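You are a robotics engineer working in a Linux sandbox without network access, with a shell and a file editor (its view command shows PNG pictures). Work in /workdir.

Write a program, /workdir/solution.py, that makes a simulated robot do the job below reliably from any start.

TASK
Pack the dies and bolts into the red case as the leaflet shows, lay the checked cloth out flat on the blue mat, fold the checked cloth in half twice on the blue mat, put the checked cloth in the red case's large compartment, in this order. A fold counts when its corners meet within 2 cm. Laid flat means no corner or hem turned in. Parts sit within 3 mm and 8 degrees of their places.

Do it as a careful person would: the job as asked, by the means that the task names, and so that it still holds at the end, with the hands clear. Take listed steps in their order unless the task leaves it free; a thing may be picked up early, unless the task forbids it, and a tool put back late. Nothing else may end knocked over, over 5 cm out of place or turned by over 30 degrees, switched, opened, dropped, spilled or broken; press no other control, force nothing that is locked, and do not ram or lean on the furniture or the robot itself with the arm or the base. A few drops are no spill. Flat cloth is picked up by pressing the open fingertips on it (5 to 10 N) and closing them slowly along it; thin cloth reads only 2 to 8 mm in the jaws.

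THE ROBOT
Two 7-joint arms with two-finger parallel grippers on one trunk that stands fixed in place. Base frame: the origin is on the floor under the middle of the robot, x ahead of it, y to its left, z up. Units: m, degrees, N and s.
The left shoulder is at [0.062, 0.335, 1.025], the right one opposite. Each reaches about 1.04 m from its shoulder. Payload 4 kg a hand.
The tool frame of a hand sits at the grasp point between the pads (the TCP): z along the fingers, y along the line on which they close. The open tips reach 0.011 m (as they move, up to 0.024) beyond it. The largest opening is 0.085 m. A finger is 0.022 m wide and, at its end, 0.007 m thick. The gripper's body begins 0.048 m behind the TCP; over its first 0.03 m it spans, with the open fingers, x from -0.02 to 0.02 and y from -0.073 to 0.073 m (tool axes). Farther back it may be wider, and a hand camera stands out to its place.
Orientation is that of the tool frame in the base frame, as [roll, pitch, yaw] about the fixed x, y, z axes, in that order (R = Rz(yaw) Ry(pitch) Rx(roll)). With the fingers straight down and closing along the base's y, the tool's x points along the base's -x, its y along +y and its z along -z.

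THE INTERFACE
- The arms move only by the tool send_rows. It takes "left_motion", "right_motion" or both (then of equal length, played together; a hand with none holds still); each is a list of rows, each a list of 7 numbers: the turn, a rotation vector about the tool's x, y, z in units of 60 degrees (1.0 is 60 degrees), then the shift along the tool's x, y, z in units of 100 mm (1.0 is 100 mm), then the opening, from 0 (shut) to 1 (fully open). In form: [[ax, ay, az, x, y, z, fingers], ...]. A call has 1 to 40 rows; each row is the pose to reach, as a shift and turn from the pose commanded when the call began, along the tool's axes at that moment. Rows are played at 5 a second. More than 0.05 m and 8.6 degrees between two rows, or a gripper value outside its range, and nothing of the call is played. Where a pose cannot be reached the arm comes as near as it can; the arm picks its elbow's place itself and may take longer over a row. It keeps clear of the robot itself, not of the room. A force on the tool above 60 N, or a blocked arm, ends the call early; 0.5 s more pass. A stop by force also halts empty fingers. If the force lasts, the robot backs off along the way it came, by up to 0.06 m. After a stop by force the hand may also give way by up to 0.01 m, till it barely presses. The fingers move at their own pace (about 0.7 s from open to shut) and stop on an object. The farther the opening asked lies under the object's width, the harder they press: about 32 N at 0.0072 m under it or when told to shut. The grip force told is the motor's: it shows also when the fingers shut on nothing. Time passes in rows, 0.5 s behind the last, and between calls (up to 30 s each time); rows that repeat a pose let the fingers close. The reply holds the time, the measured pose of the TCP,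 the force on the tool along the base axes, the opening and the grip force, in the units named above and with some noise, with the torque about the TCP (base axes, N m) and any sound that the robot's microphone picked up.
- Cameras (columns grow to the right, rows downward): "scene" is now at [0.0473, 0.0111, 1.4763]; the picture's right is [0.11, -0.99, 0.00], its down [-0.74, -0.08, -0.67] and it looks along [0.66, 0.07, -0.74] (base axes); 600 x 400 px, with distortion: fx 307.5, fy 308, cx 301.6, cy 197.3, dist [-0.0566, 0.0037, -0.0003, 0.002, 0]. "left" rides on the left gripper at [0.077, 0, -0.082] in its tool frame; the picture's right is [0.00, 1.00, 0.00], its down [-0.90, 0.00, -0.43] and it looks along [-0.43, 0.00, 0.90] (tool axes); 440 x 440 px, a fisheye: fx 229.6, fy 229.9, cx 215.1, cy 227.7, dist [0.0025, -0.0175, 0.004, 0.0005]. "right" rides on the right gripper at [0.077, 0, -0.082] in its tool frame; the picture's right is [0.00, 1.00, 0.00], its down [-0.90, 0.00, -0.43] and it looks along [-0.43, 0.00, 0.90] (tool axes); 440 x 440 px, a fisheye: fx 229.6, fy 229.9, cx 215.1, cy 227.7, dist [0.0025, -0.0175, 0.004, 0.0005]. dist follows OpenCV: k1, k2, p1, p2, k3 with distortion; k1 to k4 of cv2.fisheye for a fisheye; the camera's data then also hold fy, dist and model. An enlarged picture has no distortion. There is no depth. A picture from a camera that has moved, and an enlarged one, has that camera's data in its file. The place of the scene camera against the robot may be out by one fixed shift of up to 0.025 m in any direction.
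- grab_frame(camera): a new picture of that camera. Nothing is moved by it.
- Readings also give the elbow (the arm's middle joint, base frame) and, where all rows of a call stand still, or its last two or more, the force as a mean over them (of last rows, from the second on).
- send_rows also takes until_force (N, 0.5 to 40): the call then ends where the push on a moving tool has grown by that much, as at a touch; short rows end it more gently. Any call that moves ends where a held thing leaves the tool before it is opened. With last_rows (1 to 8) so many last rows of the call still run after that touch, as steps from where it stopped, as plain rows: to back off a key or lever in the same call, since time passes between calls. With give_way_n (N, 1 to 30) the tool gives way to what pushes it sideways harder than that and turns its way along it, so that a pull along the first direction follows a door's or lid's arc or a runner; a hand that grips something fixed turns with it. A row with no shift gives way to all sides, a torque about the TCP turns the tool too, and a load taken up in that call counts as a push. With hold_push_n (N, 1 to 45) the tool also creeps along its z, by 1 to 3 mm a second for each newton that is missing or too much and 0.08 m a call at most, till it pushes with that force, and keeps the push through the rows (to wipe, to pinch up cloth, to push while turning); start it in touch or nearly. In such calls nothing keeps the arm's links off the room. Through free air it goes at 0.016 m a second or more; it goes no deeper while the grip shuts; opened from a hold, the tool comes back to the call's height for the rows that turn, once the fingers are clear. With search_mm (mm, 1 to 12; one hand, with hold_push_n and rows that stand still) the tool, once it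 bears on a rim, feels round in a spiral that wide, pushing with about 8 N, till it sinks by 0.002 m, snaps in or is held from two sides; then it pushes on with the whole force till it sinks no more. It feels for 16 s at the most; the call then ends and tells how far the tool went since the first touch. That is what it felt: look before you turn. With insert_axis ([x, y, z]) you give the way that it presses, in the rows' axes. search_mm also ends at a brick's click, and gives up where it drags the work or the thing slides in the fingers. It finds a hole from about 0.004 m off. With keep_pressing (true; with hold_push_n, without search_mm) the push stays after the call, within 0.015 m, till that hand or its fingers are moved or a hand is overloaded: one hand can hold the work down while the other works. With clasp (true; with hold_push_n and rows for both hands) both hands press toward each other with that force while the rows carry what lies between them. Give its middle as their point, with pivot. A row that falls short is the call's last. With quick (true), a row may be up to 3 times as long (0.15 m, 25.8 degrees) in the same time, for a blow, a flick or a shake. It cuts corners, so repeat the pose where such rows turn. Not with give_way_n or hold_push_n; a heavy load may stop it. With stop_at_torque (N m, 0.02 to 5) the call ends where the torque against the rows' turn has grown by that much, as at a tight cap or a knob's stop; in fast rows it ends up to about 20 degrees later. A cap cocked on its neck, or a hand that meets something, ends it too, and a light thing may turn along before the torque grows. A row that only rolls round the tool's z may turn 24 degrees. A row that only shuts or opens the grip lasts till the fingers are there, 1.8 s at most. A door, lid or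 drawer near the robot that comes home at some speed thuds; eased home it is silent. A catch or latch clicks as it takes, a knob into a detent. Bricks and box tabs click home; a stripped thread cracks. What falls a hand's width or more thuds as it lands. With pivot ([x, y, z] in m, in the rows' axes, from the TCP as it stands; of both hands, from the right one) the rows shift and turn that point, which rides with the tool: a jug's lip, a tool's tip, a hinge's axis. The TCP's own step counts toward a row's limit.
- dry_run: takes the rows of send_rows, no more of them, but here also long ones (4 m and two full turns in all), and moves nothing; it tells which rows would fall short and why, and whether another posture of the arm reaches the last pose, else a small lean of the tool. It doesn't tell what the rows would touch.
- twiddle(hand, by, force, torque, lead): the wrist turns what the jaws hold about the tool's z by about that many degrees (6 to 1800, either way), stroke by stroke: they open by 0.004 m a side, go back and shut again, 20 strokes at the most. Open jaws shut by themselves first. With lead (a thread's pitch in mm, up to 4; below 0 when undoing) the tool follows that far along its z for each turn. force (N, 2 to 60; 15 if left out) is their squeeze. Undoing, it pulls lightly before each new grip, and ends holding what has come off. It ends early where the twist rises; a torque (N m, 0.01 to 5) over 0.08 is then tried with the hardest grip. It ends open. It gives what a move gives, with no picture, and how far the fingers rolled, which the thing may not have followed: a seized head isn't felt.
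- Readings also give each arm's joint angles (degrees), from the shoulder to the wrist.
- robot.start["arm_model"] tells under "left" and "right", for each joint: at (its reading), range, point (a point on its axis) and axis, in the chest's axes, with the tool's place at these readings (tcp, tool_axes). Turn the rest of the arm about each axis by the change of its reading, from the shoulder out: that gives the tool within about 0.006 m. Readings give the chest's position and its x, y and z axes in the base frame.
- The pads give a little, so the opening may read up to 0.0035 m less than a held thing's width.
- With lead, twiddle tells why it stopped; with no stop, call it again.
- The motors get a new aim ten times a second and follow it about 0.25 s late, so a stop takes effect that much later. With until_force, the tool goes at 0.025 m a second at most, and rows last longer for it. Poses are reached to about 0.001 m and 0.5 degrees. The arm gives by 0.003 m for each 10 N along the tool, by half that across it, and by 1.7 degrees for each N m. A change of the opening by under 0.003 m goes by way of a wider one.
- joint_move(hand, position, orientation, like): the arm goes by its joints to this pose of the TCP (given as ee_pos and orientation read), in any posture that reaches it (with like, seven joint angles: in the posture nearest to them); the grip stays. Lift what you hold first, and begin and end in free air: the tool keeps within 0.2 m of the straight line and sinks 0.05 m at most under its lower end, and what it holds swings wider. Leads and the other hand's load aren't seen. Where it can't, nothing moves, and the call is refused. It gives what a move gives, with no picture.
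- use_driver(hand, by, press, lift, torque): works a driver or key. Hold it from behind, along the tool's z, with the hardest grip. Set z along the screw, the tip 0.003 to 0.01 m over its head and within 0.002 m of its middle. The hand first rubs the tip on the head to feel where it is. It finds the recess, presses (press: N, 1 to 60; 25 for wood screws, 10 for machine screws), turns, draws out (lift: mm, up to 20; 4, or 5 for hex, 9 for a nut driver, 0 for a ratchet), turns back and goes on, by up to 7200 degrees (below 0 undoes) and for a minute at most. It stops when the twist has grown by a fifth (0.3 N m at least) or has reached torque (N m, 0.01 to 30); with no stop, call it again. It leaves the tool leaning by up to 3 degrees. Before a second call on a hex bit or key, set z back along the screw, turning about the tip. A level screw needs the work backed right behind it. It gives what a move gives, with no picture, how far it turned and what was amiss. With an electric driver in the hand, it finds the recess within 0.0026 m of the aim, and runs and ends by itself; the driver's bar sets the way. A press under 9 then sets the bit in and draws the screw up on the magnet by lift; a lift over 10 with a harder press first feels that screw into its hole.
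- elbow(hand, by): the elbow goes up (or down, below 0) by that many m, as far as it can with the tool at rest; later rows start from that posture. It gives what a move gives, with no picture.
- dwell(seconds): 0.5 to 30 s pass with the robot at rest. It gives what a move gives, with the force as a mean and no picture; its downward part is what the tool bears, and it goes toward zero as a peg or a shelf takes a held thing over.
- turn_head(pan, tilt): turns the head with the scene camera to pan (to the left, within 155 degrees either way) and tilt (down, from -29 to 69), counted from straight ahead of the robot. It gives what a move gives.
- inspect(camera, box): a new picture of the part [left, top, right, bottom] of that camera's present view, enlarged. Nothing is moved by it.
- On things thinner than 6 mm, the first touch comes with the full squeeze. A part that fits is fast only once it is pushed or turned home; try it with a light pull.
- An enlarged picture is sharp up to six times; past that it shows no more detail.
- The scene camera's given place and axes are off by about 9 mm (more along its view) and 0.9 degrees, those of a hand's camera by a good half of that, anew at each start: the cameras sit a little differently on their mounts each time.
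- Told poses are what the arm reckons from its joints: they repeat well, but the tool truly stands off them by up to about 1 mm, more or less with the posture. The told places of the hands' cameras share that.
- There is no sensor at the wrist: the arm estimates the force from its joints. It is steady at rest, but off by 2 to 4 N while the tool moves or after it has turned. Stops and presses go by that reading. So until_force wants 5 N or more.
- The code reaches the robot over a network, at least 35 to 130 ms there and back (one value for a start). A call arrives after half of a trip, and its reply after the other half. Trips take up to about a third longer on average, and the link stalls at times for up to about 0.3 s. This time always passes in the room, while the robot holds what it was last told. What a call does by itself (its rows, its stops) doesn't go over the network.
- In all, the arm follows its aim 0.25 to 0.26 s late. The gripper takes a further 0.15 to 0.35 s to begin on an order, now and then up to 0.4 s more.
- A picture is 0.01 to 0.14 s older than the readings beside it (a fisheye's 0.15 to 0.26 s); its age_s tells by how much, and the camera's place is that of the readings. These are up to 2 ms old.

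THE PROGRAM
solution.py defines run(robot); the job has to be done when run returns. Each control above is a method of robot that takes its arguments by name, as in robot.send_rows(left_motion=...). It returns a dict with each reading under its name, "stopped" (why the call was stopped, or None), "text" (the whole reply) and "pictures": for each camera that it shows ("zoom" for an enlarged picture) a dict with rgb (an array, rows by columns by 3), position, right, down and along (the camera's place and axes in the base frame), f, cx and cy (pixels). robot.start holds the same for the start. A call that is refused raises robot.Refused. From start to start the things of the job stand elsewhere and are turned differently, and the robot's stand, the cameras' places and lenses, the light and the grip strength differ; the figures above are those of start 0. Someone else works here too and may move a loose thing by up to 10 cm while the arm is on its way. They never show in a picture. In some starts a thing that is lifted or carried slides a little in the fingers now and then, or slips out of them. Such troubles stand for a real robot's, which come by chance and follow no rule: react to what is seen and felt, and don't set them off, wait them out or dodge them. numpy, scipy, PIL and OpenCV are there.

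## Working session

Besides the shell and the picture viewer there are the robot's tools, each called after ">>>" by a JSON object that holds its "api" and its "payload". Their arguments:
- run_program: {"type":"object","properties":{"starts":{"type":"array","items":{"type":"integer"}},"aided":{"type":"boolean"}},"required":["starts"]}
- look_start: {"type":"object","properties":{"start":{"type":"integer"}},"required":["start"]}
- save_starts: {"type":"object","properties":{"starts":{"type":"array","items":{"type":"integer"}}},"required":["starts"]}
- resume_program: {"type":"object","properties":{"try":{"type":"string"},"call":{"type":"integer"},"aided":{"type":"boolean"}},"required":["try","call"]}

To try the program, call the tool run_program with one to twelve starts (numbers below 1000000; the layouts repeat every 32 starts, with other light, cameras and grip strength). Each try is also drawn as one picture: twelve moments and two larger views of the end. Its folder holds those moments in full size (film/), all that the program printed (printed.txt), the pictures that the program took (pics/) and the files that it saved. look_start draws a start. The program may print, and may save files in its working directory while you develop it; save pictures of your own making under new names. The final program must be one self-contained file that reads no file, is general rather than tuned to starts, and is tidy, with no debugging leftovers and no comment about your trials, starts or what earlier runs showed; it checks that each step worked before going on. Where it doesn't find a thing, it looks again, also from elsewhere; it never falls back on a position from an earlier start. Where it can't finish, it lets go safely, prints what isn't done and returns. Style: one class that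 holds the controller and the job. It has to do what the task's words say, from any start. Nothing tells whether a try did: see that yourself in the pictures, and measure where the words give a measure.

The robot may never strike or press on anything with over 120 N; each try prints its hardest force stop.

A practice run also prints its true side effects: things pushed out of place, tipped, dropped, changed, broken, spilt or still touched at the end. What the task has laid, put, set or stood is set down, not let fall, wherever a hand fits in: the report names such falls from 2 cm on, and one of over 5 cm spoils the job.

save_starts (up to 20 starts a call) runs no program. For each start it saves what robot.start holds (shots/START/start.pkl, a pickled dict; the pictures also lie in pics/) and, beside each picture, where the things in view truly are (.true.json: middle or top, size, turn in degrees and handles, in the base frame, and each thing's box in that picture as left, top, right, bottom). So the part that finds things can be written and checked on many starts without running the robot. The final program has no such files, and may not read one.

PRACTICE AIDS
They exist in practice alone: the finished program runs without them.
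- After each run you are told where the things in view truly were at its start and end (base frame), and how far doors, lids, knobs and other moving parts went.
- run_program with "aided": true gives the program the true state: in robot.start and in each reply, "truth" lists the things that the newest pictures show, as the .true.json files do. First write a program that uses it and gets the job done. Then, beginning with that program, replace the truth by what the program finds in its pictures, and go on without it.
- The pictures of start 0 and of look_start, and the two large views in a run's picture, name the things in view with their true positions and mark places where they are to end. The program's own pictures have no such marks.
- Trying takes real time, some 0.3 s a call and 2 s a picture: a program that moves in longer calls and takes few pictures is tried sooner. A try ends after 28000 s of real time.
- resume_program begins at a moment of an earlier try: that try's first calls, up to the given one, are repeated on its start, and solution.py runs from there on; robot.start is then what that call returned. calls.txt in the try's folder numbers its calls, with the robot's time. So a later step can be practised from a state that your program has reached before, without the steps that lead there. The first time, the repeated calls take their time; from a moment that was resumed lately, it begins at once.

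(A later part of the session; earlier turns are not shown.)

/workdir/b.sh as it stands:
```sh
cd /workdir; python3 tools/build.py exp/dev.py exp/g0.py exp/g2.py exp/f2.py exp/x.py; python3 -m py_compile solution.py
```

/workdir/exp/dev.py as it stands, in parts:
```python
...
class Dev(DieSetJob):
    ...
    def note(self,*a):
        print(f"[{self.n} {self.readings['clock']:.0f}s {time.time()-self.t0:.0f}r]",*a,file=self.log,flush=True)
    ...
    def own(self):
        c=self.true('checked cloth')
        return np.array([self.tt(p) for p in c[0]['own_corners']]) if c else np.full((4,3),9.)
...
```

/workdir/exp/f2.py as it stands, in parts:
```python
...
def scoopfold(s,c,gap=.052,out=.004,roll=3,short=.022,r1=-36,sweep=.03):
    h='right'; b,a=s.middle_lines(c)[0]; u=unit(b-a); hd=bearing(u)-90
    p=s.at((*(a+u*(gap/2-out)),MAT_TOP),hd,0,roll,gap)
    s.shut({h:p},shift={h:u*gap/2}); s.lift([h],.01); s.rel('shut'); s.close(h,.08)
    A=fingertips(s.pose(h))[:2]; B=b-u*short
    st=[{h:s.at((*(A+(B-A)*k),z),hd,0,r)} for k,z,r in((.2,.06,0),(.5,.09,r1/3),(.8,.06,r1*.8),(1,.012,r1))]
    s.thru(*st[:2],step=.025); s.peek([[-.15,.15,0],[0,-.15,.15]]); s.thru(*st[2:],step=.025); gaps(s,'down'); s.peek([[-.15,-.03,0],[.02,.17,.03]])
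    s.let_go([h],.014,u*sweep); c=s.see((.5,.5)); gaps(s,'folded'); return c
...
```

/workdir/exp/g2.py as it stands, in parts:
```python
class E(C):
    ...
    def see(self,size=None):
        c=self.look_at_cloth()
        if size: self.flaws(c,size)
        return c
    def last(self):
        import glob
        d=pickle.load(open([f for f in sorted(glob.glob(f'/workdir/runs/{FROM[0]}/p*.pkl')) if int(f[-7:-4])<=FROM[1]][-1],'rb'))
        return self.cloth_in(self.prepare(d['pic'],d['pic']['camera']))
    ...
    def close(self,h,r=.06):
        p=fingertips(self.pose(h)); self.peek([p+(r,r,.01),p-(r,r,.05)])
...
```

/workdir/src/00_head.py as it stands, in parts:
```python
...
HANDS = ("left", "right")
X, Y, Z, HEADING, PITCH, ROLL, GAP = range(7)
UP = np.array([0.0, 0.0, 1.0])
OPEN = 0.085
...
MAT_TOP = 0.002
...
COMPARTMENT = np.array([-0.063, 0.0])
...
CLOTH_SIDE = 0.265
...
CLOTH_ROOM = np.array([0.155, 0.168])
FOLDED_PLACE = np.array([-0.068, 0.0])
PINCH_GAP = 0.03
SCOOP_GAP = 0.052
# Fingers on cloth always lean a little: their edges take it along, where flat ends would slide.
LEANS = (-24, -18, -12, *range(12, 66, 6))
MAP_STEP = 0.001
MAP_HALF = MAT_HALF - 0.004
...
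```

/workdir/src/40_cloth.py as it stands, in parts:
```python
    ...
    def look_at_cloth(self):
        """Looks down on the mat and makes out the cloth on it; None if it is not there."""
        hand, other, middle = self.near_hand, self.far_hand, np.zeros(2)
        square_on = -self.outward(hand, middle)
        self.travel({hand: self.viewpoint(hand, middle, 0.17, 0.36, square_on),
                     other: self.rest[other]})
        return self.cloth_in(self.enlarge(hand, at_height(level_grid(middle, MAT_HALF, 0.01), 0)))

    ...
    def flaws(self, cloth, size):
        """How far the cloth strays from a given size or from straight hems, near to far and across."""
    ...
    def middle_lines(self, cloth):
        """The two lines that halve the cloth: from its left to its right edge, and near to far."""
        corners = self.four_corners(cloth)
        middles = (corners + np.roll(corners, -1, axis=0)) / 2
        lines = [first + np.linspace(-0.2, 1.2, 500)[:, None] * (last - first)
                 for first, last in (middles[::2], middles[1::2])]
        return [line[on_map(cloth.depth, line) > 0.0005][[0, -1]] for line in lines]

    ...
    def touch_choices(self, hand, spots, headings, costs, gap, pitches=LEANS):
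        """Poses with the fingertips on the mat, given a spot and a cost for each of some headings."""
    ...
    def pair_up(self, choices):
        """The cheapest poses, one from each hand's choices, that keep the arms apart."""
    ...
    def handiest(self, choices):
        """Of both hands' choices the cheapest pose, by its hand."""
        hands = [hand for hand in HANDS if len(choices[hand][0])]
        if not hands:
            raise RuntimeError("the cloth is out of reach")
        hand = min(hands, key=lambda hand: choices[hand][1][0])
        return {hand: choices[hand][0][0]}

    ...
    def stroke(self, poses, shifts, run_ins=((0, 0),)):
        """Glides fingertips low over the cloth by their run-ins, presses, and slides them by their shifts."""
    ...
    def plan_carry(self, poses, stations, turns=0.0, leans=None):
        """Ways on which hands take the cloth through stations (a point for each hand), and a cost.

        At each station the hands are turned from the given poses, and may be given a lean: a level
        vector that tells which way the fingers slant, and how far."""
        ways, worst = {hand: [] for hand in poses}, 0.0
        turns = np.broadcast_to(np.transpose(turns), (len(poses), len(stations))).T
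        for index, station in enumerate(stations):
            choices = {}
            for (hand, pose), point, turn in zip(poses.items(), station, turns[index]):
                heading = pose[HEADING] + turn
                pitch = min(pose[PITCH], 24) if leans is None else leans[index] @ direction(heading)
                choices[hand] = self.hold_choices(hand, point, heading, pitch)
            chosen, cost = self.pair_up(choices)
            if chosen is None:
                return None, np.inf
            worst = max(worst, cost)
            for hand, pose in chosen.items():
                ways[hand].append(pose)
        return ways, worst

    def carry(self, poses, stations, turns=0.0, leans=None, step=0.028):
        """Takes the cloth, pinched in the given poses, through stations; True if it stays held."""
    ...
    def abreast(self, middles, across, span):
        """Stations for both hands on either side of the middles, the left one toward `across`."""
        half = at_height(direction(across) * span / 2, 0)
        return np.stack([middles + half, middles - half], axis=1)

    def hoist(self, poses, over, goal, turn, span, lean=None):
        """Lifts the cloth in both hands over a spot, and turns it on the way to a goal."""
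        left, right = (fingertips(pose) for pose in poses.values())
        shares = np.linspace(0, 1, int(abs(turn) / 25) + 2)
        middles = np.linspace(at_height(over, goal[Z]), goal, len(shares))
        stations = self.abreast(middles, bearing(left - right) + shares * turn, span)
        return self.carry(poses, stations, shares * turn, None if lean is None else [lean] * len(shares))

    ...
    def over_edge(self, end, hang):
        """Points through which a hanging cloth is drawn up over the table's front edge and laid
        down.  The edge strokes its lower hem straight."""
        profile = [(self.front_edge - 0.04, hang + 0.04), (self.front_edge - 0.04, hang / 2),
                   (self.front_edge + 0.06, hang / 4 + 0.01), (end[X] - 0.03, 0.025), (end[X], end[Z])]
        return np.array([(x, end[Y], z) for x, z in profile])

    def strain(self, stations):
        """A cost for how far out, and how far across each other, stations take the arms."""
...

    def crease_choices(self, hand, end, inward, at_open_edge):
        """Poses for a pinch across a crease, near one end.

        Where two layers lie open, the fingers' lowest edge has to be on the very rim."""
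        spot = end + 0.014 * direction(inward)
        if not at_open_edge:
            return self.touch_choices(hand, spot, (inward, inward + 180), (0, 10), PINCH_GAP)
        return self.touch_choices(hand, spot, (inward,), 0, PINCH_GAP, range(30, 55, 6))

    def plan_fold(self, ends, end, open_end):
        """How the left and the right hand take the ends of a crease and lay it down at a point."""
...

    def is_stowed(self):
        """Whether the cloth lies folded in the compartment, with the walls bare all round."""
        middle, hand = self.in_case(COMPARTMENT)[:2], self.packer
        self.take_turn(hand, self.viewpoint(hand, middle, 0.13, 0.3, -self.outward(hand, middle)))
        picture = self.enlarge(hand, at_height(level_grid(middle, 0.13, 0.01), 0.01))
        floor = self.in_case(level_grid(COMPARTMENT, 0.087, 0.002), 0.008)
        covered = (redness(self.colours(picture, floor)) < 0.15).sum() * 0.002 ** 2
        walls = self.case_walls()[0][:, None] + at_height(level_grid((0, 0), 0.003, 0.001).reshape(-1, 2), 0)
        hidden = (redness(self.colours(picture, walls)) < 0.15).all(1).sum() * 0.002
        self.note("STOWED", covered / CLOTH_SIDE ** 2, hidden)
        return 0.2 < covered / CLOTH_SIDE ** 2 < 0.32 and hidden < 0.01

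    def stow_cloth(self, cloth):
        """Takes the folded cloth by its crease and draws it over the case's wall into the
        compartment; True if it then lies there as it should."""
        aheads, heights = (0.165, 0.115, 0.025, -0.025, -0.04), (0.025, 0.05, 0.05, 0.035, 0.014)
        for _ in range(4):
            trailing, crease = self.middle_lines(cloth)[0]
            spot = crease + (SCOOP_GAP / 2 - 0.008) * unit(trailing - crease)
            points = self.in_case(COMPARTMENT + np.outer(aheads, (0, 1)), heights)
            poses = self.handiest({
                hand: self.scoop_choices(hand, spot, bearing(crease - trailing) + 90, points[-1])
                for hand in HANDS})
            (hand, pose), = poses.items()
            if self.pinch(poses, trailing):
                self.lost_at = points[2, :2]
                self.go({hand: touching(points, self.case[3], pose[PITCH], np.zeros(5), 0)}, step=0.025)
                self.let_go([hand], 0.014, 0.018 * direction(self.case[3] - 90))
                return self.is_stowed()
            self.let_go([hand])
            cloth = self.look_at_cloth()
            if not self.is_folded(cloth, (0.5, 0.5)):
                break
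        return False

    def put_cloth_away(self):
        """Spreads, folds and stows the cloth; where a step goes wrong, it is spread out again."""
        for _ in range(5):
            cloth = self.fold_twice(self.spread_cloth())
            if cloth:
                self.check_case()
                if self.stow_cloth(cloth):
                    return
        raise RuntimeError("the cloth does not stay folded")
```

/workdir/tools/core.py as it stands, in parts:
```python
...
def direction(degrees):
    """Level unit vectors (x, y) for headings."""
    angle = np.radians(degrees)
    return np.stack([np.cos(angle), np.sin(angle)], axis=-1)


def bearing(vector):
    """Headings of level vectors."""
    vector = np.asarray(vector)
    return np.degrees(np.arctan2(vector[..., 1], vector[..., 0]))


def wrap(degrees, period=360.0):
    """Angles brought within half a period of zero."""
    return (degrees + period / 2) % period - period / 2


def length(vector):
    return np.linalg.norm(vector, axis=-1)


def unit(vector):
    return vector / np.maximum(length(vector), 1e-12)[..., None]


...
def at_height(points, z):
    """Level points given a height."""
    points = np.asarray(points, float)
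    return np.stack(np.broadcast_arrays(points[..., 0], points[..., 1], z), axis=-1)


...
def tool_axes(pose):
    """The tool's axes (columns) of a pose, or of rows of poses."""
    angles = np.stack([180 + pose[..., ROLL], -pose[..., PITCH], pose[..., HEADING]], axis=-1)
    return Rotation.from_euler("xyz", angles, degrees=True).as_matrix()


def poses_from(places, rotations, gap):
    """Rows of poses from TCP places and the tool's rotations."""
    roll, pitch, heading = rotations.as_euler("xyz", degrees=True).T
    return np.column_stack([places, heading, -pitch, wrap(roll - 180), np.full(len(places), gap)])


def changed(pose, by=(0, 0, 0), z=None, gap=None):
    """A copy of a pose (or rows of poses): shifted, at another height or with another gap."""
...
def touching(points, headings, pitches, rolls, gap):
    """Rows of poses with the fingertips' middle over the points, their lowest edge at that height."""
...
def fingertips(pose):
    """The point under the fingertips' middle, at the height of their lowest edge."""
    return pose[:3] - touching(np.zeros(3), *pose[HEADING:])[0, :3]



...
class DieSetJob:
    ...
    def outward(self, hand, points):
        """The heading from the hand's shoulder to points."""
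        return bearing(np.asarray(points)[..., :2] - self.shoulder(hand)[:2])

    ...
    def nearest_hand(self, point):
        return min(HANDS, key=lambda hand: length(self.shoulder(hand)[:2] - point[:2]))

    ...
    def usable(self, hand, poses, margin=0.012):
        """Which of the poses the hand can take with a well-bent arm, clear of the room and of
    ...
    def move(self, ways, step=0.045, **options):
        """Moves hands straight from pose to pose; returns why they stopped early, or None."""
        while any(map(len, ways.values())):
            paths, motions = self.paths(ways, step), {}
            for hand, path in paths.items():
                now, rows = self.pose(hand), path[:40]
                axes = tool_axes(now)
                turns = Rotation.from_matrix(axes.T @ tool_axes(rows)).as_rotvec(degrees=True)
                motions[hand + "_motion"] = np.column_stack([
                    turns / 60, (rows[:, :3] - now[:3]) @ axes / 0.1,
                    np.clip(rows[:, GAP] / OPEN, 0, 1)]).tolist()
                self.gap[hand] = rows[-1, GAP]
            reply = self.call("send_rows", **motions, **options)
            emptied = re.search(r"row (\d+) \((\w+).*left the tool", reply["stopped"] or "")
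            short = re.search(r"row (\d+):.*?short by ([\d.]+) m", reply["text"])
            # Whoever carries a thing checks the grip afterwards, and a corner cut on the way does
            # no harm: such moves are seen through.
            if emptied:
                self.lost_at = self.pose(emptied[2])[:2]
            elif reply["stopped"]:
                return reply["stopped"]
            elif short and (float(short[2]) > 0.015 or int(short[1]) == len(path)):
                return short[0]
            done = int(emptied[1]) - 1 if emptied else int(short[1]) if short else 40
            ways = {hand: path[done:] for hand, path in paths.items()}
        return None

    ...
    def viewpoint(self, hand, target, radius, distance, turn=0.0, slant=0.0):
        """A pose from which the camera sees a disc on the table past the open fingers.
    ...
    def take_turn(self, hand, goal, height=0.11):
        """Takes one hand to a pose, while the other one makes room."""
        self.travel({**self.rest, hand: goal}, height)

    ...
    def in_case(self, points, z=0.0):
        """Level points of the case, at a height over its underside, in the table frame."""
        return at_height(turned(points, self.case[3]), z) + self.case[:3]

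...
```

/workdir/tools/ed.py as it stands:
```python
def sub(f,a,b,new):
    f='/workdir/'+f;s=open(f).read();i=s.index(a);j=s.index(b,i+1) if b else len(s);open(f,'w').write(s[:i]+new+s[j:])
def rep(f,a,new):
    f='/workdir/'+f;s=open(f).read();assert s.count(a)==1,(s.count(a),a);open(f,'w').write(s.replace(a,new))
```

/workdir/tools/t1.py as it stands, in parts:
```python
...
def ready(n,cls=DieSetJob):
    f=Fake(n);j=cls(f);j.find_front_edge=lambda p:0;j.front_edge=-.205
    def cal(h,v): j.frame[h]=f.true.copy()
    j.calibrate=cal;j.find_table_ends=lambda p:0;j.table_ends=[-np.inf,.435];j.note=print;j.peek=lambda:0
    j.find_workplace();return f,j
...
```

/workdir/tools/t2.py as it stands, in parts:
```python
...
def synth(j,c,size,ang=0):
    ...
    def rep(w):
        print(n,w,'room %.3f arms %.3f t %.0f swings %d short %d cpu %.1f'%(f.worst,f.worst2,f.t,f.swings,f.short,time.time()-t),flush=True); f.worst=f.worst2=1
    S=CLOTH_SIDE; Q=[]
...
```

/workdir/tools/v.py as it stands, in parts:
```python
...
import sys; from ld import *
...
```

>>> {"api": "resume_program", "payload": {"try": "032_start111", "call": 117, "aided": true}}

```text
start 111: the program ran to its end; ended at 361 s after 5 calls; force stops 0; side effects: dc cloth is still touched; picture: runs/038_start111/film.png
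truly, at the start (base frame, m): small socket die middle [0.695, 0.282, 0.751], turned 53.0 degrees; small spigot die middle [0.623, 0.409, 0.751], turned 45.0 degrees; medium socket die middle [0.623, 0.114, 0.754], turned -98.0 degrees; medium spigot die middle [0.63, 0.221, 0.754], turned -8.0 degrees; large socket die middle [0.521, 0.417, 0.753], turned -86.0 degrees; large spigot die middle [0.756, 0.428, 0.753], turned 34.0 degrees; die bolt middle [0.659, 0.454, 0.761], turned -129.0 degrees; die bolt middle [0.614, 0.357, 0.761], turned -71.0 degrees; checked cloth middle [0.842, 0.368, 0.756], its own corners [[0.801, 0.444, 0.743], [0.867, 0.427, 0.742], [0.807, 0.256, 0.741], [0.779, 0.409, 0.741]], 25% lying open; blue mat top [0.697, 0.06, 0.742], turned -90.0 degrees; red case's large compartment top [0.629, -0.245, 0.744], turned -90.0 degrees
truly, at the end (base frame, m): small socket die middle [0.695, 0.282, 0.751], turned 53.0 degrees; small spigot die middle [0.623, 0.409, 0.751], turned 45.0 degrees; medium socket die middle [0.519, 0.322, 0.752], turned -102.0 degrees; medium spigot die middle [0.632, 0.23, 0.754], turned -14.0 degrees; large socket die middle [0.521, 0.417, 0.753], turned -86.0 degrees; large spigot die middle [0.756, 0.428, 0.753], turned 34.0 degrees; die bolt middle [0.659, 0.454, 0.761], turned -129.0 degrees; die bolt middle [0.614, 0.357, 0.761], turned -71.0 degrees; checked cloth middle [0.623, 0.092, 0.77], its own corners [[0.582, 0.034, 0.826], [0.564, 0.191, 0.747], [0.565, 0.19, 0.751], [0.575, 0.041, 0.837]], 29% lying open; blue mat top [0.697, 0.06, 0.742], turned -90.0 degrees; red case's large compartment top [0.629, -0.245, 0.744], turned -90.0 degrees; red die case middle [0.692, -0.245, 0.752], turned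 -90.0 degrees; leaflet middle [1.004, -0.002, 0.873], turned -94.0 degrees
EXC  h in st[0]},**o)
                                   ~~~~~~~^^^^^^^^^^^^^^^^^^^^^^^^^^^^^^^^^^^^^^^^^^^
  File "solution.py", line 553, in go
    raise RuntimeError(f"an arm is held up ({stopped})")
RuntimeError: an arm is held up (row 6: joint 4 at its end (1 is at the shoulder); short by 0.012 m)

[0 349s 0r] X start [[-131,-135,5],[-133,131,7],[-130,131,11],[-129,-131,5]] 266
[3 358s 35r] X shut ('r',2.4,[[-38,-36,1],[-44,-36,5]])
```

>>> {"api": "resume_program", "payload": {"try": "032_start111", "call": 117, "aided": true}}

```text
start 111: the program ran to its end; ended at 398 s after 20 calls; force stops 0; side effects: none; picture: runs/039_start111/film.png
truly, at the start (base frame, m): small socket die middle [0.695, 0.282, 0.751], turned 53.0 degrees; small spigot die middle [0.623, 0.409, 0.751], turned 45.0 degrees; medium socket die middle [0.623, 0.114, 0.754], turned -98.0 degrees; medium spigot die middle [0.63, 0.221, 0.754], turned -8.0 degrees; large socket die middle [0.521, 0.417, 0.753], turned -86.0 degrees; large spigot die middle [0.756, 0.428, 0.753], turned 34.0 degrees; die bolt middle [0.659, 0.454, 0.761], turned -129.0 degrees; die bolt middle [0.614, 0.357, 0.761], turned -71.0 degrees; checked cloth middle [0.842, 0.368, 0.756], its own corners [[0.801, 0.444, 0.743], [0.867, 0.427, 0.742], [0.807, 0.256, 0.741], [0.779, 0.409, 0.741]], 25% lying open; blue mat top [0.697, 0.06, 0.742], turned -90.0 degrees; red case's large compartment top [0.629, -0.245, 0.744], turned -90.0 degrees
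truly, at the end (base frame, m): small socket die middle [0.695, 0.282, 0.751], turned 53.0 degrees; small spigot die middle [0.623, 0.409, 0.751], turned 45.0 degrees; medium socket die middle [0.519, 0.322, 0.752], turned -102.0 degrees; medium spigot die middle [0.632, 0.23, 0.754], turned -14.0 degrees; large socket die middle [0.521, 0.417, 0.753], turned -86.0 degrees; large spigot die middle [0.756, 0.428, 0.753], turned 34.0 degrees; die bolt middle [0.659, 0.454, 0.761], turned -129.0 degrees; die bolt middle [0.614, 0.357, 0.761], turned -71.0 degrees; checked cloth middle [0.596, 0.158, 0.749], its own corners [[0.569, 0.158, 0.747], [0.547, 0.166, 0.743], [0.549, 0.168, 0.743], [0.558, 0.161, 0.787]], 24% lying open; blue mat top [0.697, 0.06, 0.742], turned -90.0 degrees; red case's large compartment top [0.629, -0.245, 0.744], turned -90.0 degrees; red die case middle [0.692, -0.245, 0.752], turned -90.0 degrees; leaflet middle [1.004, -0.002, 0.873], turned -94.0 degrees
[0 349s 0r] X start [[-131,-135,5],[-133,131,7],[-130,131,11],[-129,-131,5]] 266
[3 360s 47r] X shut ('r',2.4,[[-10,-11,13],[4,4,36]])
[6 365s 75r] X down [[-125,112,27],[-149,106,2],[-146,108,3],[-134,127,48]] 53
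[9 372s 99r] X folded [[-128,104,7],[-149,106,3],[-147,108,3],[-141,122,57]] 57
[14 386s 142r] X shut4 ('l',0.0,[[30,-54,-6],[9,-48,-10],[11,-46,-10],[28,-47,36]])
[15 388s 150r] X up ('l',0.0,[[-23,0,-202],[-45,7,-206],[-43,9,-206],[-33,3,-162]])
[16 388s 151r] X [ 0.0042 -0.0003 -0.1992]
[20 398s 170r] X laid [[-127,98,7],[-149,106,3],[-147,108,3],[-138,101,47]] 46
```

```bash
cd /workdir/tools && ls ../runs/038_start111/*.pkl ../runs/039_start111/*.pkl | xargs -n1 basename | tr '\n' ' '; python3 v.py 3 400 038_111:0+ 039_111:0+
```

```text
p004.pkl p005.pkl p009.pkl p016.pkl p020.pkl 
```

View /workdir/view/a.png

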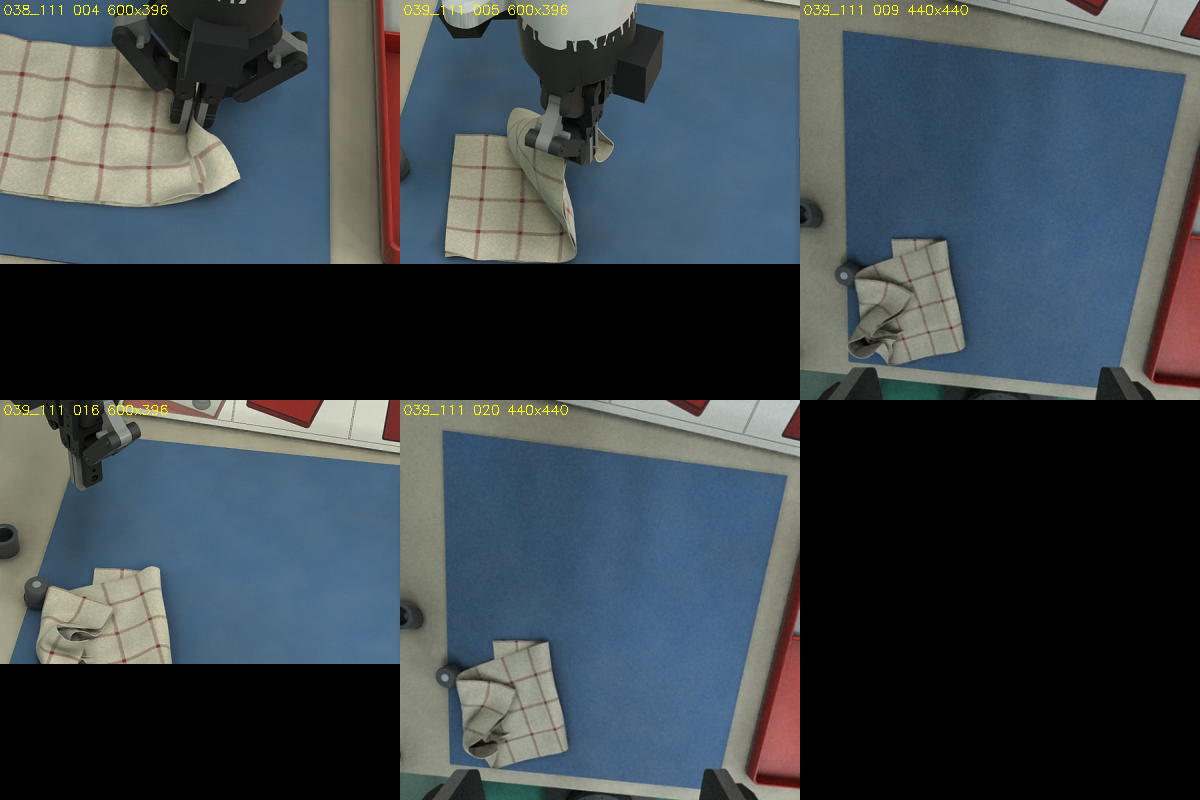

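```bash
cd /workdir && sed -i "s/    h='right'; b,a=s.middle_lines/    h='left'; b,a=s.middle_lines/" exp/f2.py && cat > exp/x.py <<'E'
FROM=('032_start111',117)
def go(s,k):
    c=s.last()
    c=scoopfold(s,c,**[{},dict(gap=.032,short=.015,roll=4)][k])
E
echo 0 > K; sh b.sh
```

```text
(no output)
```

>>> {"api": "resume_program", "payload": {"try": "032_start111", "call": 117, "aided": true}}

```text
start 111: the program ran to its end; ended at 369 s after 13 calls; force stops 0; side effects: none; picture: runs/040_start111/film.png
truly, at the start (base frame, m): small socket die middle [0.695, 0.282, 0.751], turned 53.0 degrees; small spigot die middle [0.623, 0.409, 0.751], turned 45.0 degrees; medium socket die middle [0.623, 0.114, 0.754], turned -98.0 degrees; medium spigot die middle [0.63, 0.221, 0.754], turned -8.0 degrees; large socket die middle [0.521, 0.417, 0.753], turned -86.0 degrees; large spigot die middle [0.756, 0.428, 0.753], turned 34.0 degrees; die bolt middle [0.659, 0.454, 0.761], turned -129.0 degrees; die bolt middle [0.614, 0.357, 0.761], turned -71.0 degrees; checked cloth middle [0.842, 0.368, 0.756], its own corners [[0.801, 0.444, 0.743], [0.867, 0.427, 0.742], [0.807, 0.256, 0.741], [0.779, 0.409, 0.741]], 25% lying open; blue mat top [0.697, 0.06, 0.742], turned -90.0 degrees; red case's large compartment top [0.629, -0.245, 0.744], turned -90.0 degrees
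truly, at the end (base frame, m): small socket die middle [0.695, 0.282, 0.751], turned 53.0 degrees; small spigot die middle [0.623, 0.409, 0.751], turned 45.0 degrees; medium socket die middle [0.519, 0.322, 0.752], turned -102.0 degrees; medium spigot die middle [0.632, 0.245, 0.753], turned -15.0 degrees; large socket die middle [0.521, 0.417, 0.753], turned -86.0 degrees; large spigot die middle [0.756, 0.428, 0.753], turned 34.0 degrees; die bolt middle [0.659, 0.454, 0.761], turned -129.0 degrees; die bolt middle [0.614, 0.357, 0.761], turned -71.0 degrees; checked cloth middle [0.623, 0.137, 0.746], its own corners [[0.577, 0.18, 0.777], [0.563, 0.192, 0.743], [0.565, 0.191, 0.745], [0.57, 0.206, 0.762]], 26% lying open; blue mat top [0.697, 0.06, 0.742], turned -90.0 degrees; red case's large compartment top [0.629, -0.245, 0.744], turned -90.0 degrees; red die case middle [0.692, -0.245, 0.752], turned -90.0 degrees; leaflet middle [1.004, -0.002, 0.873], turned -94.0 degrees
[3 356s 30r] X shut ('l',2.4,[[-38,-35,4],[-42,-36,8]])
[9 363s 73r] X down [[-107,81,37],[-133,131,7],[-131,130,12],[-119,92,38]] 64
[13 368s 94r] X folded [[-119,120,37],[-133,132,3],[-131,131,5],[-126,146,22]] 39
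```

>>> {"api": "resume_program", "payload": {"try": "032_start111", "call": 117, "aided": true}}

```text
start 111: the program ran to its end; ended at 369 s after 13 calls; force stops 0; side effects: none; picture: runs/041_start111/film.png
truly, at the start (base frame, m): small socket die middle [0.695, 0.282, 0.751], turned 53.0 degrees; small spigot die middle [0.623, 0.409, 0.751], turned 45.0 degrees; medium socket die middle [0.623, 0.114, 0.754], turned -98.0 degrees; medium spigot die middle [0.63, 0.221, 0.754], turned -8.0 degrees; large socket die middle [0.521, 0.417, 0.753], turned -86.0 degrees; large spigot die middle [0.756, 0.428, 0.753], turned 34.0 degrees; die bolt middle [0.659, 0.454, 0.761], turned -129.0 degrees; die bolt middle [0.614, 0.357, 0.761], turned -71.0 degrees; checked cloth middle [0.842, 0.368, 0.756], its own corners [[0.801, 0.444, 0.743], [0.867, 0.427, 0.742], [0.807, 0.256, 0.741], [0.779, 0.409, 0.741]], 25% lying open; blue mat top [0.697, 0.06, 0.742], turned -90.0 degrees; red case's large compartment top [0.629, -0.245, 0.744], turned -90.0 degrees
truly, at the end (base frame, m): small socket die middle [0.695, 0.282, 0.751], turned 53.0 degrees; small spigot die middle [0.623, 0.409, 0.751], turned 45.0 degrees; medium socket die middle [0.519, 0.322, 0.752], turned -102.0 degrees; medium spigot die middle [0.632, 0.252, 0.753], turned -15.0 degrees; large socket die middle [0.521, 0.417, 0.753], turned -86.0 degrees; large spigot die middle [0.756, 0.428, 0.753], turned 34.0 degrees; die bolt middle [0.659, 0.454, 0.761], turned -129.0 degrees; die bolt middle [0.614, 0.357, 0.761], turned -71.0 degrees; checked cloth middle [0.623, 0.134, 0.747], its own corners [[0.582, 0.188, 0.768], [0.562, 0.19, 0.744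], [0.564, 0.19, 0.747], [0.568, 0.205, 0.753]], 25% lying open; blue mat top [0.697, 0.06, 0.742], turned -90.0 degrees; red case's large compartment top [0.629, -0.245, 0.744], turned -90.0 degrees; red die case middle [0.692, -0.245, 0.752], turned -90.0 degrees; leaflet middle [1.004, -0.002, 0.873], turned -94.0 degrees
[3 356s 32r] X shut ('l',2.4,[[-40,-29,0],[-44,-23,6]])
[9 364s 78r] X down [[-108,101,40],[-134,130,7],[-131,129,12],[-118,132,37]] 51
[13 369s 94r] X folded [[-114,128,28],[-134,130,4],[-132,130,7],[-128,145,13]] 31
```

```bash
cd /workdir/tools && python3 v.py 4 360 040_111:0+ 041_111:0+
```

```text
(no output)
```

View /workdir/view/a.png

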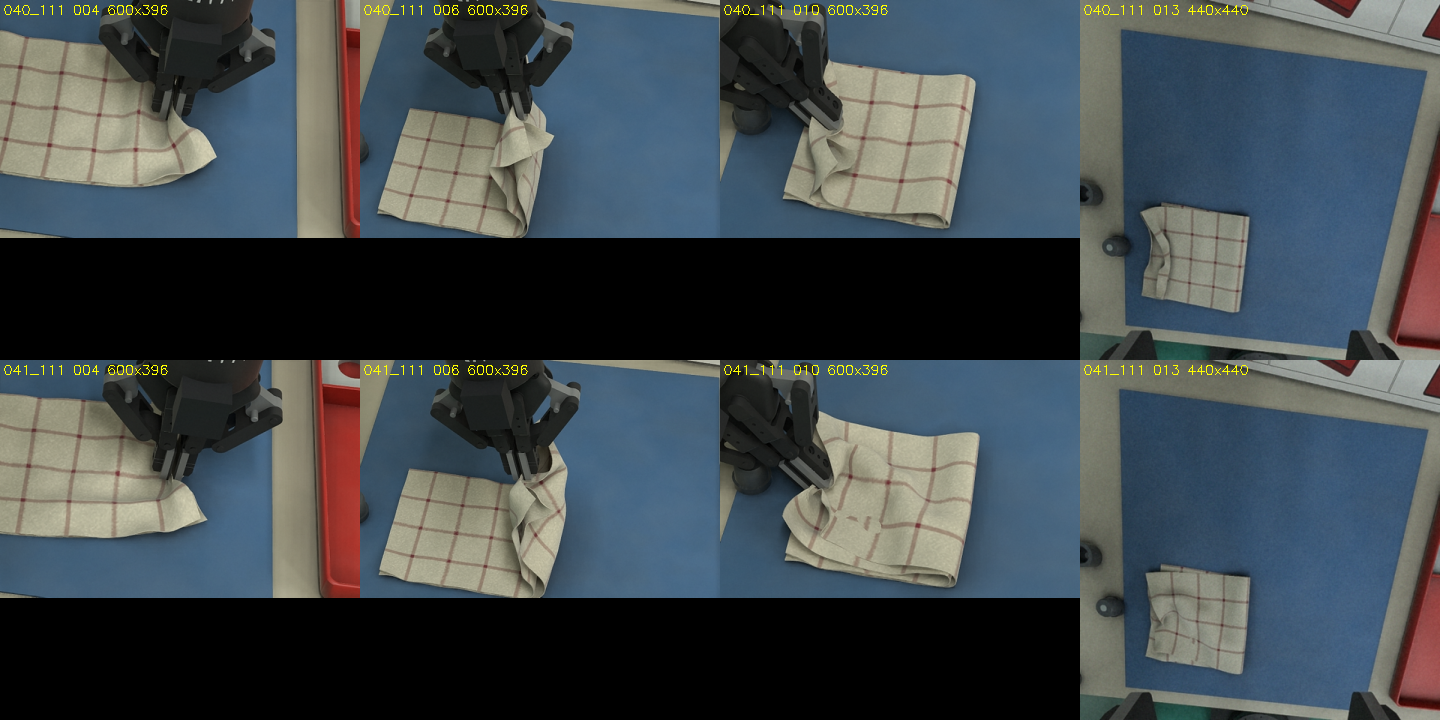

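```bash
cd /workdir/tools && cp ../src/40_cloth.py ../exp/40_cloth_032.py.txt && python3 - <<'E'
from ed import *
f='src/40_cloth.py'
rep(f,'''        turns = np.broadcast_to(np.transpose(turns), (len(poses), len(stations))).T
        for index, station in enumerate(stations):
            choices = {}
            for (hand, pose), point, turn in zip(poses.items(), station, turns[index]):
''','''        for index, (station, turn) in enumerate(zip(stations, np.broadcast_to(turns, len(stations)))):
            choices = {}
            for (hand, pose), point in zip(poses.items(), station):
''')
sub(f,'    def crease_choices','    def is_stowed','''    def plan_fold(self, ends):
        """How the left and the right hand take the ends of a crease and lay it down."""
        chord = bearing(ends[0] - ends[1])
        turn = wrap(90 - chord)
        middles = self.over_edge(at_height(CREASE_PLACE, 0.007), CLOTH_SIDE / 2 - 0.013)
        stations = self.abreast(middles, 90, length(ends[0] - ends[1]) - 0.03)
        if abs(turn) > 120 or np.isinf(self.strain([at_height(ends, 0), *stations])):
            return np.inf, None, stations, turn
        poses, cost = self.pair_up({
            hand: self.touch_choices(hand, end + 0.014 * direction(inward), (inward, inward + 180),
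                                     (0, 10), PINCH_GAP)
            for hand, end, inward in zip(HANDS, ends, (chord + 180, chord))})
        if poses:
            cost += 0.3 * abs(turn) + self.plan_carry(poses, stations, turn)[1]
        return cost, poses, stations, turn

    def fold_by_crease(self, cloth):
        """Lifts the cloth at both ends of a middle line, so that its halves hang side by side,
        and lays it down with that crease on the far side."""
        plans = [self.plan_fold(ends) for line in self.middle_lines(cloth) for ends in (line, line[::-1])]
        cost, poses, stations, turn = min(plans, key=lambda plan: plan[0])
        if np.isinf(cost):
            raise RuntimeError("the arms cannot reach the crease")
        self.note("FOLD", cost, turn, [fingertips(p)[:2] for p in poses.values()], [p[3:5] for p in poses.values()])
        if caught := self.pinch(poses):
            left, right = (fingertips(pose) for pose in poses.values())
            self.hoist(poses, (left + right) / 2, stations[0].mean(0), turn, length(left - right) - 0.002)
            self.carry(poses, stations, turn, step=0.025)
        self.let_go(HANDS, 0.013, (0.022 * caught, 0))

    def plan_scoop(self, edge, inward, points, leans):
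        """A hand and its poses to scoop up all layers at an edge and take them through points.

        One fingertip stands on the cloth, the other on the mat beside it.  The leans tilt the
        hand about the edge, its wrist toward the cloth's side; they are eased where need be."""
        spot = at_height(edge + (SCOOP_GAP / 2 - 0.004) * direction(inward), MAT_TOP)
        options = itertools.product(range(-18, 49, 6), (1, 0.7, 0.4), (1, -1), HANDS)
        for pitch, ease, side, hand in sorted(options, key=lambda option: abs(option[0]) - 25 * option[1]):
            start = touching(spot, [inward - 90 * side], pitch, 3 * side, SCOOP_GAP)
            tilts = ease * np.outer(leans, at_height(direction(inward + 90), 0))
            turns = Rotation.from_rotvec(tilts, degrees=True) * Rotation.from_matrix(tool_axes(start))
            way = np.vstack([start, touching(points, *poses_from(points, turns, 0)[:, HEADING:GAP].T, 0)])
            if self.usable(hand, way).all():
                self.note("SCOOP", hand, pitch, ease, side)
                return hand, way
        raise RuntimeError("the cloth's edge is out of reach")

    def turn_over(self, cloth):
        """Lays the left end of the once folded cloth on its right end, and irons the hem flat."""
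        edge, goal = self.middle_lines(cloth)[0]
        ahead = unit(goal - edge)
        shares, heights, leans = np.transpose([(0.22, 0.055, 0), (0.5, 0.08, 12), (0.8, 0.055, 30), (1, 0.012, 39)])
        points = edge + HEM * ahead + np.outer(shares, goal - edge - 2 * HEM * ahead)
        hand, way = self.plan_scoop(edge, bearing(ahead), at_height(points, heights), leans)
        if caught := self.pinch({hand: way[0]}, goal):
            self.go({hand: way[1:]}, step=0.025)
        self.let_go([hand], 0.014, 0.03 * ahead * caught)
        if caught:
            self.iron(goal, bearing(ahead))

    def iron(self, edge, outward):
        """Glides the open fingers out over a hem that stands up, and presses it down."""
        poses = self.handiest({hand: self.touch_choices(hand, edge - 0.012 * direction(outward),
                                                        (outward, outward + 180), 0, OPEN, range(-12, 31, 6))
                               for hand in HANDS})
        self.stroke({hand: changed(pose, UP * 0.006) for hand, pose in poses.items()},
                    [0.001 * direction(outward)], [0.05 * direction(outward)])

    def is_folded(self, cloth, size):
        return cloth is not None and self.flaws(cloth, size).max() < 0.016

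    def fold_twice(self, cloth):
        """Folds the flat cloth in half twice; returns it as seen, or None where a fold went wrong."""
        for fold, size in (self.fold_by_crease, (0.5, 1)), (self.turn_over, (0.5, 0.5)):
            for _ in range(3):
                if cloth and cloth.area > 1.8 * np.prod(size) * CLOTH_SIDE ** 2:
                    fold(cloth)
                    cloth = self.look_at_cloth()
            if not self.is_folded(cloth, size):
                return None
        return cloth

''')
sub(f,'    def stow_cloth','    def put_cloth_away','''    def stow_cloth(self, cloth):
        """Takes the folded cloth by its open end and draws it over the case's wall into the
        compartment; True if it then lies there as it should."""
        asides, heights = (0.15, 0.11, 0.025, -0.015, -0.03), (0.035, 0.05, 0.05, 0.03, 0.009)
        for _ in range(4):
            crease, edge = self.middle_lines(cloth)[0]
            points = self.in_case(COMPARTMENT + np.outer(asides, (0, 1)), heights)
            hand, way = self.plan_scoop(edge, bearing(crease - edge), points, np.zeros(5))
            if self.pinch({hand: way[0]}, crease):
                self.lost_at = points[2, :2]
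                self.go({hand: way[1:]}, step=0.025)
                self.let_go([hand], 0.03)
                return self.is_stowed()
            self.let_go([hand])
            cloth = self.look_at_cloth()
            if not self.is_folded(cloth, (0.5, 0.5)):
                break
        return False

''')
rep('src/00_head.py','FOLDED_PLACE = np.array([-0.068, 0.0])','CREASE_PLACE = np.array([-0.015, 0.0])')
rep('src/00_head.py','SCOOP_GAP = 0.052\n','SCOOP_GAP = 0.052\n# So much of the cloth\'s edge is taken up between the fingers by a scoop.\nHEM = 0.044\n')
E
cd ..; cat > exp/f2.py <<'E'
def gaps(s,tag):
    o=s.own()*1000; s.note('X',tag,o.round().astype(int).tolist(),round(length(o[:,None]-o).max()))
class E(E):
    def pinch(s,p,*a):
        r=super().pinch(p,*a); gaps(s,'pinch'); return r
    def let_go(s,h,*a,**k):
        gaps(s,'down'); s.close(list(h)[0],.09); super().let_go(h,*a,**k); gaps(s,'let go')
    def iron(s,*a,**k):
        super().iron(*a,**k); gaps(s,'ironed')
E
cat > exp/x.py <<'E'
FROM=('032_start111',117)
def go(s,k):
    s.turn_over(s.last()); c=s.see((.5,.5)); gaps(s,'seen'); s.note('X',s.stow_cloth(c)); gaps(s,'end')
E
sh b.sh; cd tools; cat > t25.py <<'E'
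from t2 import *
for n in map(int,sys.argv[1:]):
    f,j=ready(n);t=time.time(); j.case=np.array([-.005,-.305,0,0]); j.packer=j.nearest_hand(j.in_case((.09,0)))
    def rep(w):
        print(n,w,'room %.3f arms %.3f t %.0f swings %d short %d'%(f.worst,f.worst2,f.t,f.swings,f.short),flush=True); f.worst=f.worst2=1
    S=CLOTH_SIDE; j.is_stowed=lambda:True; h=j.near_hand
    look=lambda:j.take_turn(h,j.viewpoint(h,np.zeros(2),.17,.36,-j.outward(h,np.zeros(2))))
    st=j.stroke; j.stroke=lambda p,*a:(print({h:q[3:5] for h,q in p.items()}),st(p,*a))
    try:
        look(); j.turn_over(synth(j,(-.068,0),(S/2,S),1)); rep('fold2')
        look(); j.stow_cloth(synth(j,(-.068,-.066),(S/2,S/2),1)); rep('stow')
    except RuntimeError as e: print(n,e)
E
python3 t25.py 15 24 1 3 5
```

```text
SCOOP right 18 1 -1
{'right': array([91.2369,  0.    ])}
15 fold2 room 0.040 arms 0.068 t 71 swings 2 short 1
SCOOP right 0 1 1
15 stow room 0.050 arms 0.255 t 88 swings 2 short 1
SCOOP left 6 1 -1
{'left': array([-88.7631,   0.    ])}
24 fold2 room 0.040 arms 0.209 t 65 swings 2 short 2
SCOOP right 0 1 1
24 stow room 0.050 arms 0.319 t 83 swings 2 short 2
SCOOP left 0 1 -1
{'left': array([-88.7631,   0.    ])}
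1 fold2 room 0.039 arms 0.101 t 65 swings 2 short 0
SCOOP left 0 1 1
1 stow room 0.050 arms 0.340 t 81 swings 2 short 0
SCOOP right 0 1 -1
{'right': array([91.2369,  0.    ])}
3 fold2 room 0.039 arms 0.129 t 68 swings 2 short 0
SCOOP right 0 1 1
3 stow room 0.050 arms 0.405 t 84 swings 2 short 0
SCOOP right 0 1 -1
{'right': array([91.2369,  0.    ])}
5 fold2 room 0.039 arms 0.116 t 68 swings 2 short 0
SCOOP right 0 1 1
5 stow room 0.050 arms 0.374 t 84 swings 2 short 0
```

>>> {"api": "resume_program", "payload": {"try": "032_start111", "call": 117, "aided": true}}

```text
start 111: the program ran to its end; ended at 396 s after 20 calls; force stops 0; side effects: none; picture: runs/042_start111/film.png
truly, at the start (base frame, m): small socket die middle [0.695, 0.282, 0.751], turned 53.0 degrees; small spigot die middle [0.623, 0.409, 0.751], turned 45.0 degrees; medium socket die middle [0.623, 0.114, 0.754], turned -98.0 degrees; medium spigot die middle [0.63, 0.221, 0.754], turned -8.0 degrees; large socket die middle [0.521, 0.417, 0.753], turned -86.0 degrees; large spigot die middle [0.756, 0.428, 0.753], turned 34.0 degrees; die bolt middle [0.659, 0.454, 0.761], turned -129.0 degrees; die bolt middle [0.614, 0.357, 0.761], turned -71.0 degrees; checked cloth middle [0.842, 0.368, 0.756], its own corners [[0.801, 0.444, 0.743], [0.867, 0.427, 0.742], [0.807, 0.256, 0.741], [0.779, 0.409, 0.741]], 25% lying open; blue mat top [0.697, 0.06, 0.742], turned -90.0 degrees; red case's large compartment top [0.629, -0.245, 0.744], turned -90.0 degrees
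truly, at the end (base frame, m): small socket die middle [0.695, 0.282, 0.751], turned 53.0 degrees; small spigot die middle [0.623, 0.409, 0.751], turned 45.0 degrees; medium socket die middle [0.519, 0.322, 0.752], turned -102.0 degrees; medium spigot die middle [0.632, 0.23, 0.754], turned -14.0 degrees; large socket die middle [0.521, 0.417, 0.753], turned -86.0 degrees; large spigot die middle [0.756, 0.428, 0.753], turned 34.0 degrees; die bolt middle [0.659, 0.454, 0.761], turned -129.0 degrees; die bolt middle [0.614, 0.357, 0.761], turned -71.0 degrees; checked cloth middle [0.618, -0.224, 0.752], its own corners [[0.566, -0.301, 0.745], [0.533, -0.158, 0.765], [0.58, -0.316, 0.768], [0.568, -0.303, 0.746]], 30% lying open; blue mat top [0.697, 0.06, 0.742], turned -90.0 degrees; red case's large compartment top [0.629, -0.245, 0.744], turned -90.0 degrees; red die case middle [0.692, -0.245, 0.752], turned -90.0 degrees
[3 358s 26r] X pinch [[-131,-135,5],[-117,118,15],[-106,112,28],[-129,-130,5]] 254
[4 361s 43r] X down [[-131,-135,5],[-146,34,3],[-117,-101,46],[-129,-130,5]] 170
[6 364s 55r] X let go [[-131,-135,5],[-156,27,3],[-114,-126,25],[-129,-130,5]] 164
[10 374s 77r] X ironed [[-131,-135,4],[-159,24,3],[-114,-142,22],[-128,-134,5]] 173
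[12 379s 83r] X seen [[-131,-135,4],[-159,24,3],[-114,-142,22],[-128,-134,5]] 173
[15 387s 112r] X pinch [[-119,-122,3],[-161,35,3],[-116,-111,50],[-117,-117,4]] 163
[16 391s 131r] X down [[-127,-364,5],[-161,-220,26],[-114,-362,46],[-124,-366,5]] 152
[18 393s 145r] X let go [[-130,-361,5],[-163,-218,25],[-116,-376,28],[-128,-363,6]] 165
[20 396s 149r] X False
[20 396s 149r] X end [[-130,-361,5],[-163,-218,25],[-116,-376,28],[-128,-363,6]] 165
```

```bash
cd /workdir/tools && python3 v.py 4 360 042_111:0+; grep -E "flaw|STOWED" ../runs/042_start111/log.txt
```

```text
[12 379s 83r] flaw [0.0209 0.0416] 4 0.0416
[20 396s 149r] STOWED 0.26828052687789244 0.09
```

View /workdir/view/a.png

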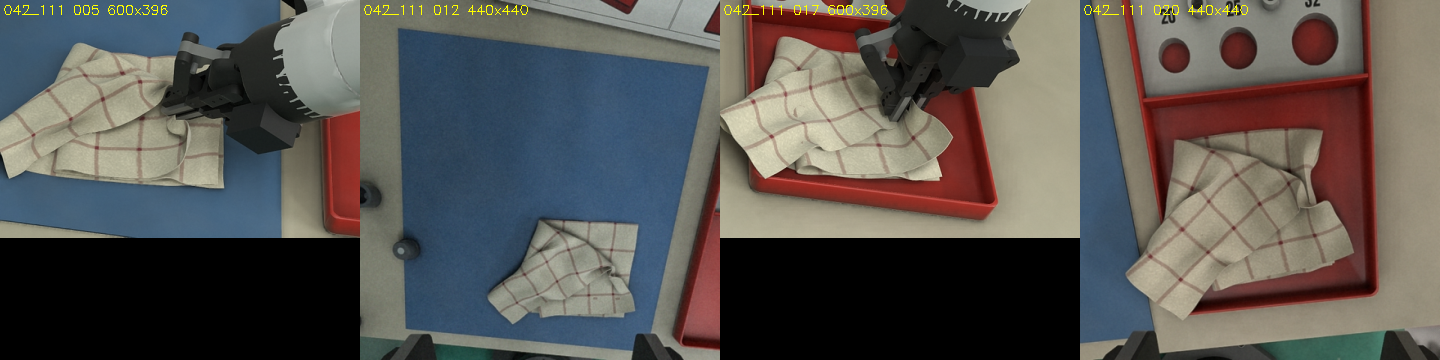

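```bash
cd /workdir; for r in 039 040 041 042; do echo $r; grep -E "send_rows" runs/${r}_start111/log.txt | grep -vE "w0.0[3-8]" | sed -E 's/ e\[.*//; s/send_rows//; s/_motion//; s/  +/ /g; s/0\.0/.0/g' | cut -c1-150; done
```

```text
039
[2 359s 42r] {'right': 16, 'hold_push_n': 8} r[-0.1179 -0.1192 .0277 45.3055 0.3 0.2 0. ] F[-3.0, 1.8, 8.1] w.0024 g28.8
[3 360s 47r] {'right': 2} r[-0.1178 -0.122 .0322 45.1055 -0.2 0. 0. ] F[-0.3, -0.2, -1.0] w.0024 g28.5
[4 363s 60r] {'right': 8} r[-0.1243 .0018 0.1463 75.0055 -0. -6.1 0. ] F[-0.7, -0.6, -0.1] w.0024 g28.8
[6 365s 75r] {'right': 8} r[ -0.1323 0.1255 .0359 105.0055 0.1 -12. 0. ] F[-1.0, .0, -0.2] w.0024 g28.9
[7 367s 89r] {'right': 7} r[ -0.1319 0.1258 .0752 105.0055 0.2 -11.9 .0224] F[-0.3, -0.1, -1.7] w.0224 g0.1
[12 384s 135r] {'left': 9, 'hold_push_n': 8} l[ -0.1581 0.1543 .0259 -45.1737 0.2 0. 0. ] F[0.7, -0.2, 8.9] w.0 g23.8
[13 385s 139r] {'left': 2} l[ -0.1587 0.1561 .0301 -45.1737 0.1 0. 0. ] F[-0.1, .0, 1.9] w.0 g23.2
[14 386s 142r] {'left': 1} l[ -0.1584 0.1536 .0373 -45.1737 0.2 0. 0. ] F[-1.6, -0.2, 0.2] w.0 g23.6
[15 388s 150r] {'left': 9} l[ -0.1046 .0992 0.2331 -45.1737 0.2 0. 0. ] F[-0.2, 0.2, 0.9] w.0 g23.4
[17 393s 158r] {'left': 19} l[ -0.1292 .0612 .0345 -44.7737 -0.3 0. 0. ] F[-1.4, 0.8, 1.7] w.0 g23.9
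[18 395s 166r] {'left': 7} l[ -0.129 .0603 .0738 -44.7737 -0.2 0. .02 ] F[-0.3, 0.7, 0.5] w.02 g0.1
040
[2 355s 25r] {'left': 13, 'hold_push_n': 8} l[-.0656 -.0885 .0277 0.5263 0.3 2.3 0. ] F[-1.7, -1.9, 7.8] w.0024 g29.4
[3 356s 30r] {'left': 2} l[-.0671 -.0852 .0313 0.6263 -0. 2.8 0. ] F[.0, 1.9, 1.2] w.0024 g29.0
[5 358s 43r] {'left': 6} l[ -.0672 .0165 0.1153 -.0737 -0.1 -11.7 0. ] F[-0.8, 0.9, 2.5] w.0024 g29.0
[9 363s 73r] {'left': 6} l[ -.0679 0.1223 .0353 0.2263 0.1 -36.2 0. ] F[-2.5, 2.1, 1.0] w.0024 g28.9
[11 366s 88r] {'left': 9} l[ -.0678 0.1565 .0756 0.2263 0.1 -36. .0164] F[-1.3, -0.3, -1.1] w.0164 g.0
041
[2 355s 25r] {'left': 10, 'hold_push_n': 8} l[-.0659 -0.107 .027 0.5263 0.4 3.7 0. ] F[-1.6, 2.5, 6.7] w.0027 g4.4
[3 356s 32r] {'left': 2} l[-.0662 -0.106 .0316 0.5263 0.1 3.9 0. ] F[-0.7, 0.6, 1.3] w.0024 g3.8
[5 358s 49r] {'left': 7} l[ -.0666 .0109 0.115 -.0737 -0.2 -12. 0. ] F[-1.6, 0.7, 2.1] w.0024 g3.8
[9 364s 78r] {'left': 7} l[ -.0677 0.1295 .0352 0.3263 0.3 -36.1 0. ] F[-0.9, 1.2, 1.0] w.0024 g3.6
[11 366s 90r] {'left': 9} l[ -.0681 0.1647 .076 0.3263 0.3 -36. .0164] F[-1.2, -0.1, 0.7] w.0164 g.0
042
[2 357s 21r] {'right': 10, 'hold_push_n': 8} r[-.0722 .0873 .0302 0.1055 18.6 -2.3 0. ] F[0.5, 3.7, 6.9] w.0024 g29.5
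[3 358s 26r] {'right': 2} r[-.0729 .0828 .0348 0.3055 18.1 -2.9 0. ] F[-0.5, .0, -1.6] w.0024 g28.8
[4 361s 43r] {'right': 13} r[ -.0744 -0.1013 .0373 -11.2945 13.9 37.1 0. ] F[.0, 0.8, -0.2] w.0024 g29.0
[6 364s 55r] {'right': 9} r[ -.0739 -0.1367 .0774 -11.2945 13.9 37. .0164] F[-0.8, -0.6, -1.6] w.0164 g0.2
[14 386s 106r] {'right': 10, 'hold_push_n': 8} r[-.0669 -.0875 .0285 8.2055 0.5 2.9 0. ] F[-1.0, -5.3, 9.8] w.0048 g28.5
[15 387s 112r] {'right': 2} r[-.0692 -.0851 .0351 8.3055 0.1 3. 0. ] F[-1.2, .0, -0.3] w.0044 g29.0
[16 391s 131r] {'right': 14} r[-.0658 -0.3375 .0311 8.7055 -0. 3.1 0. ] F[-0.5, 0.7, 3.3] w.0044 g28.5
```

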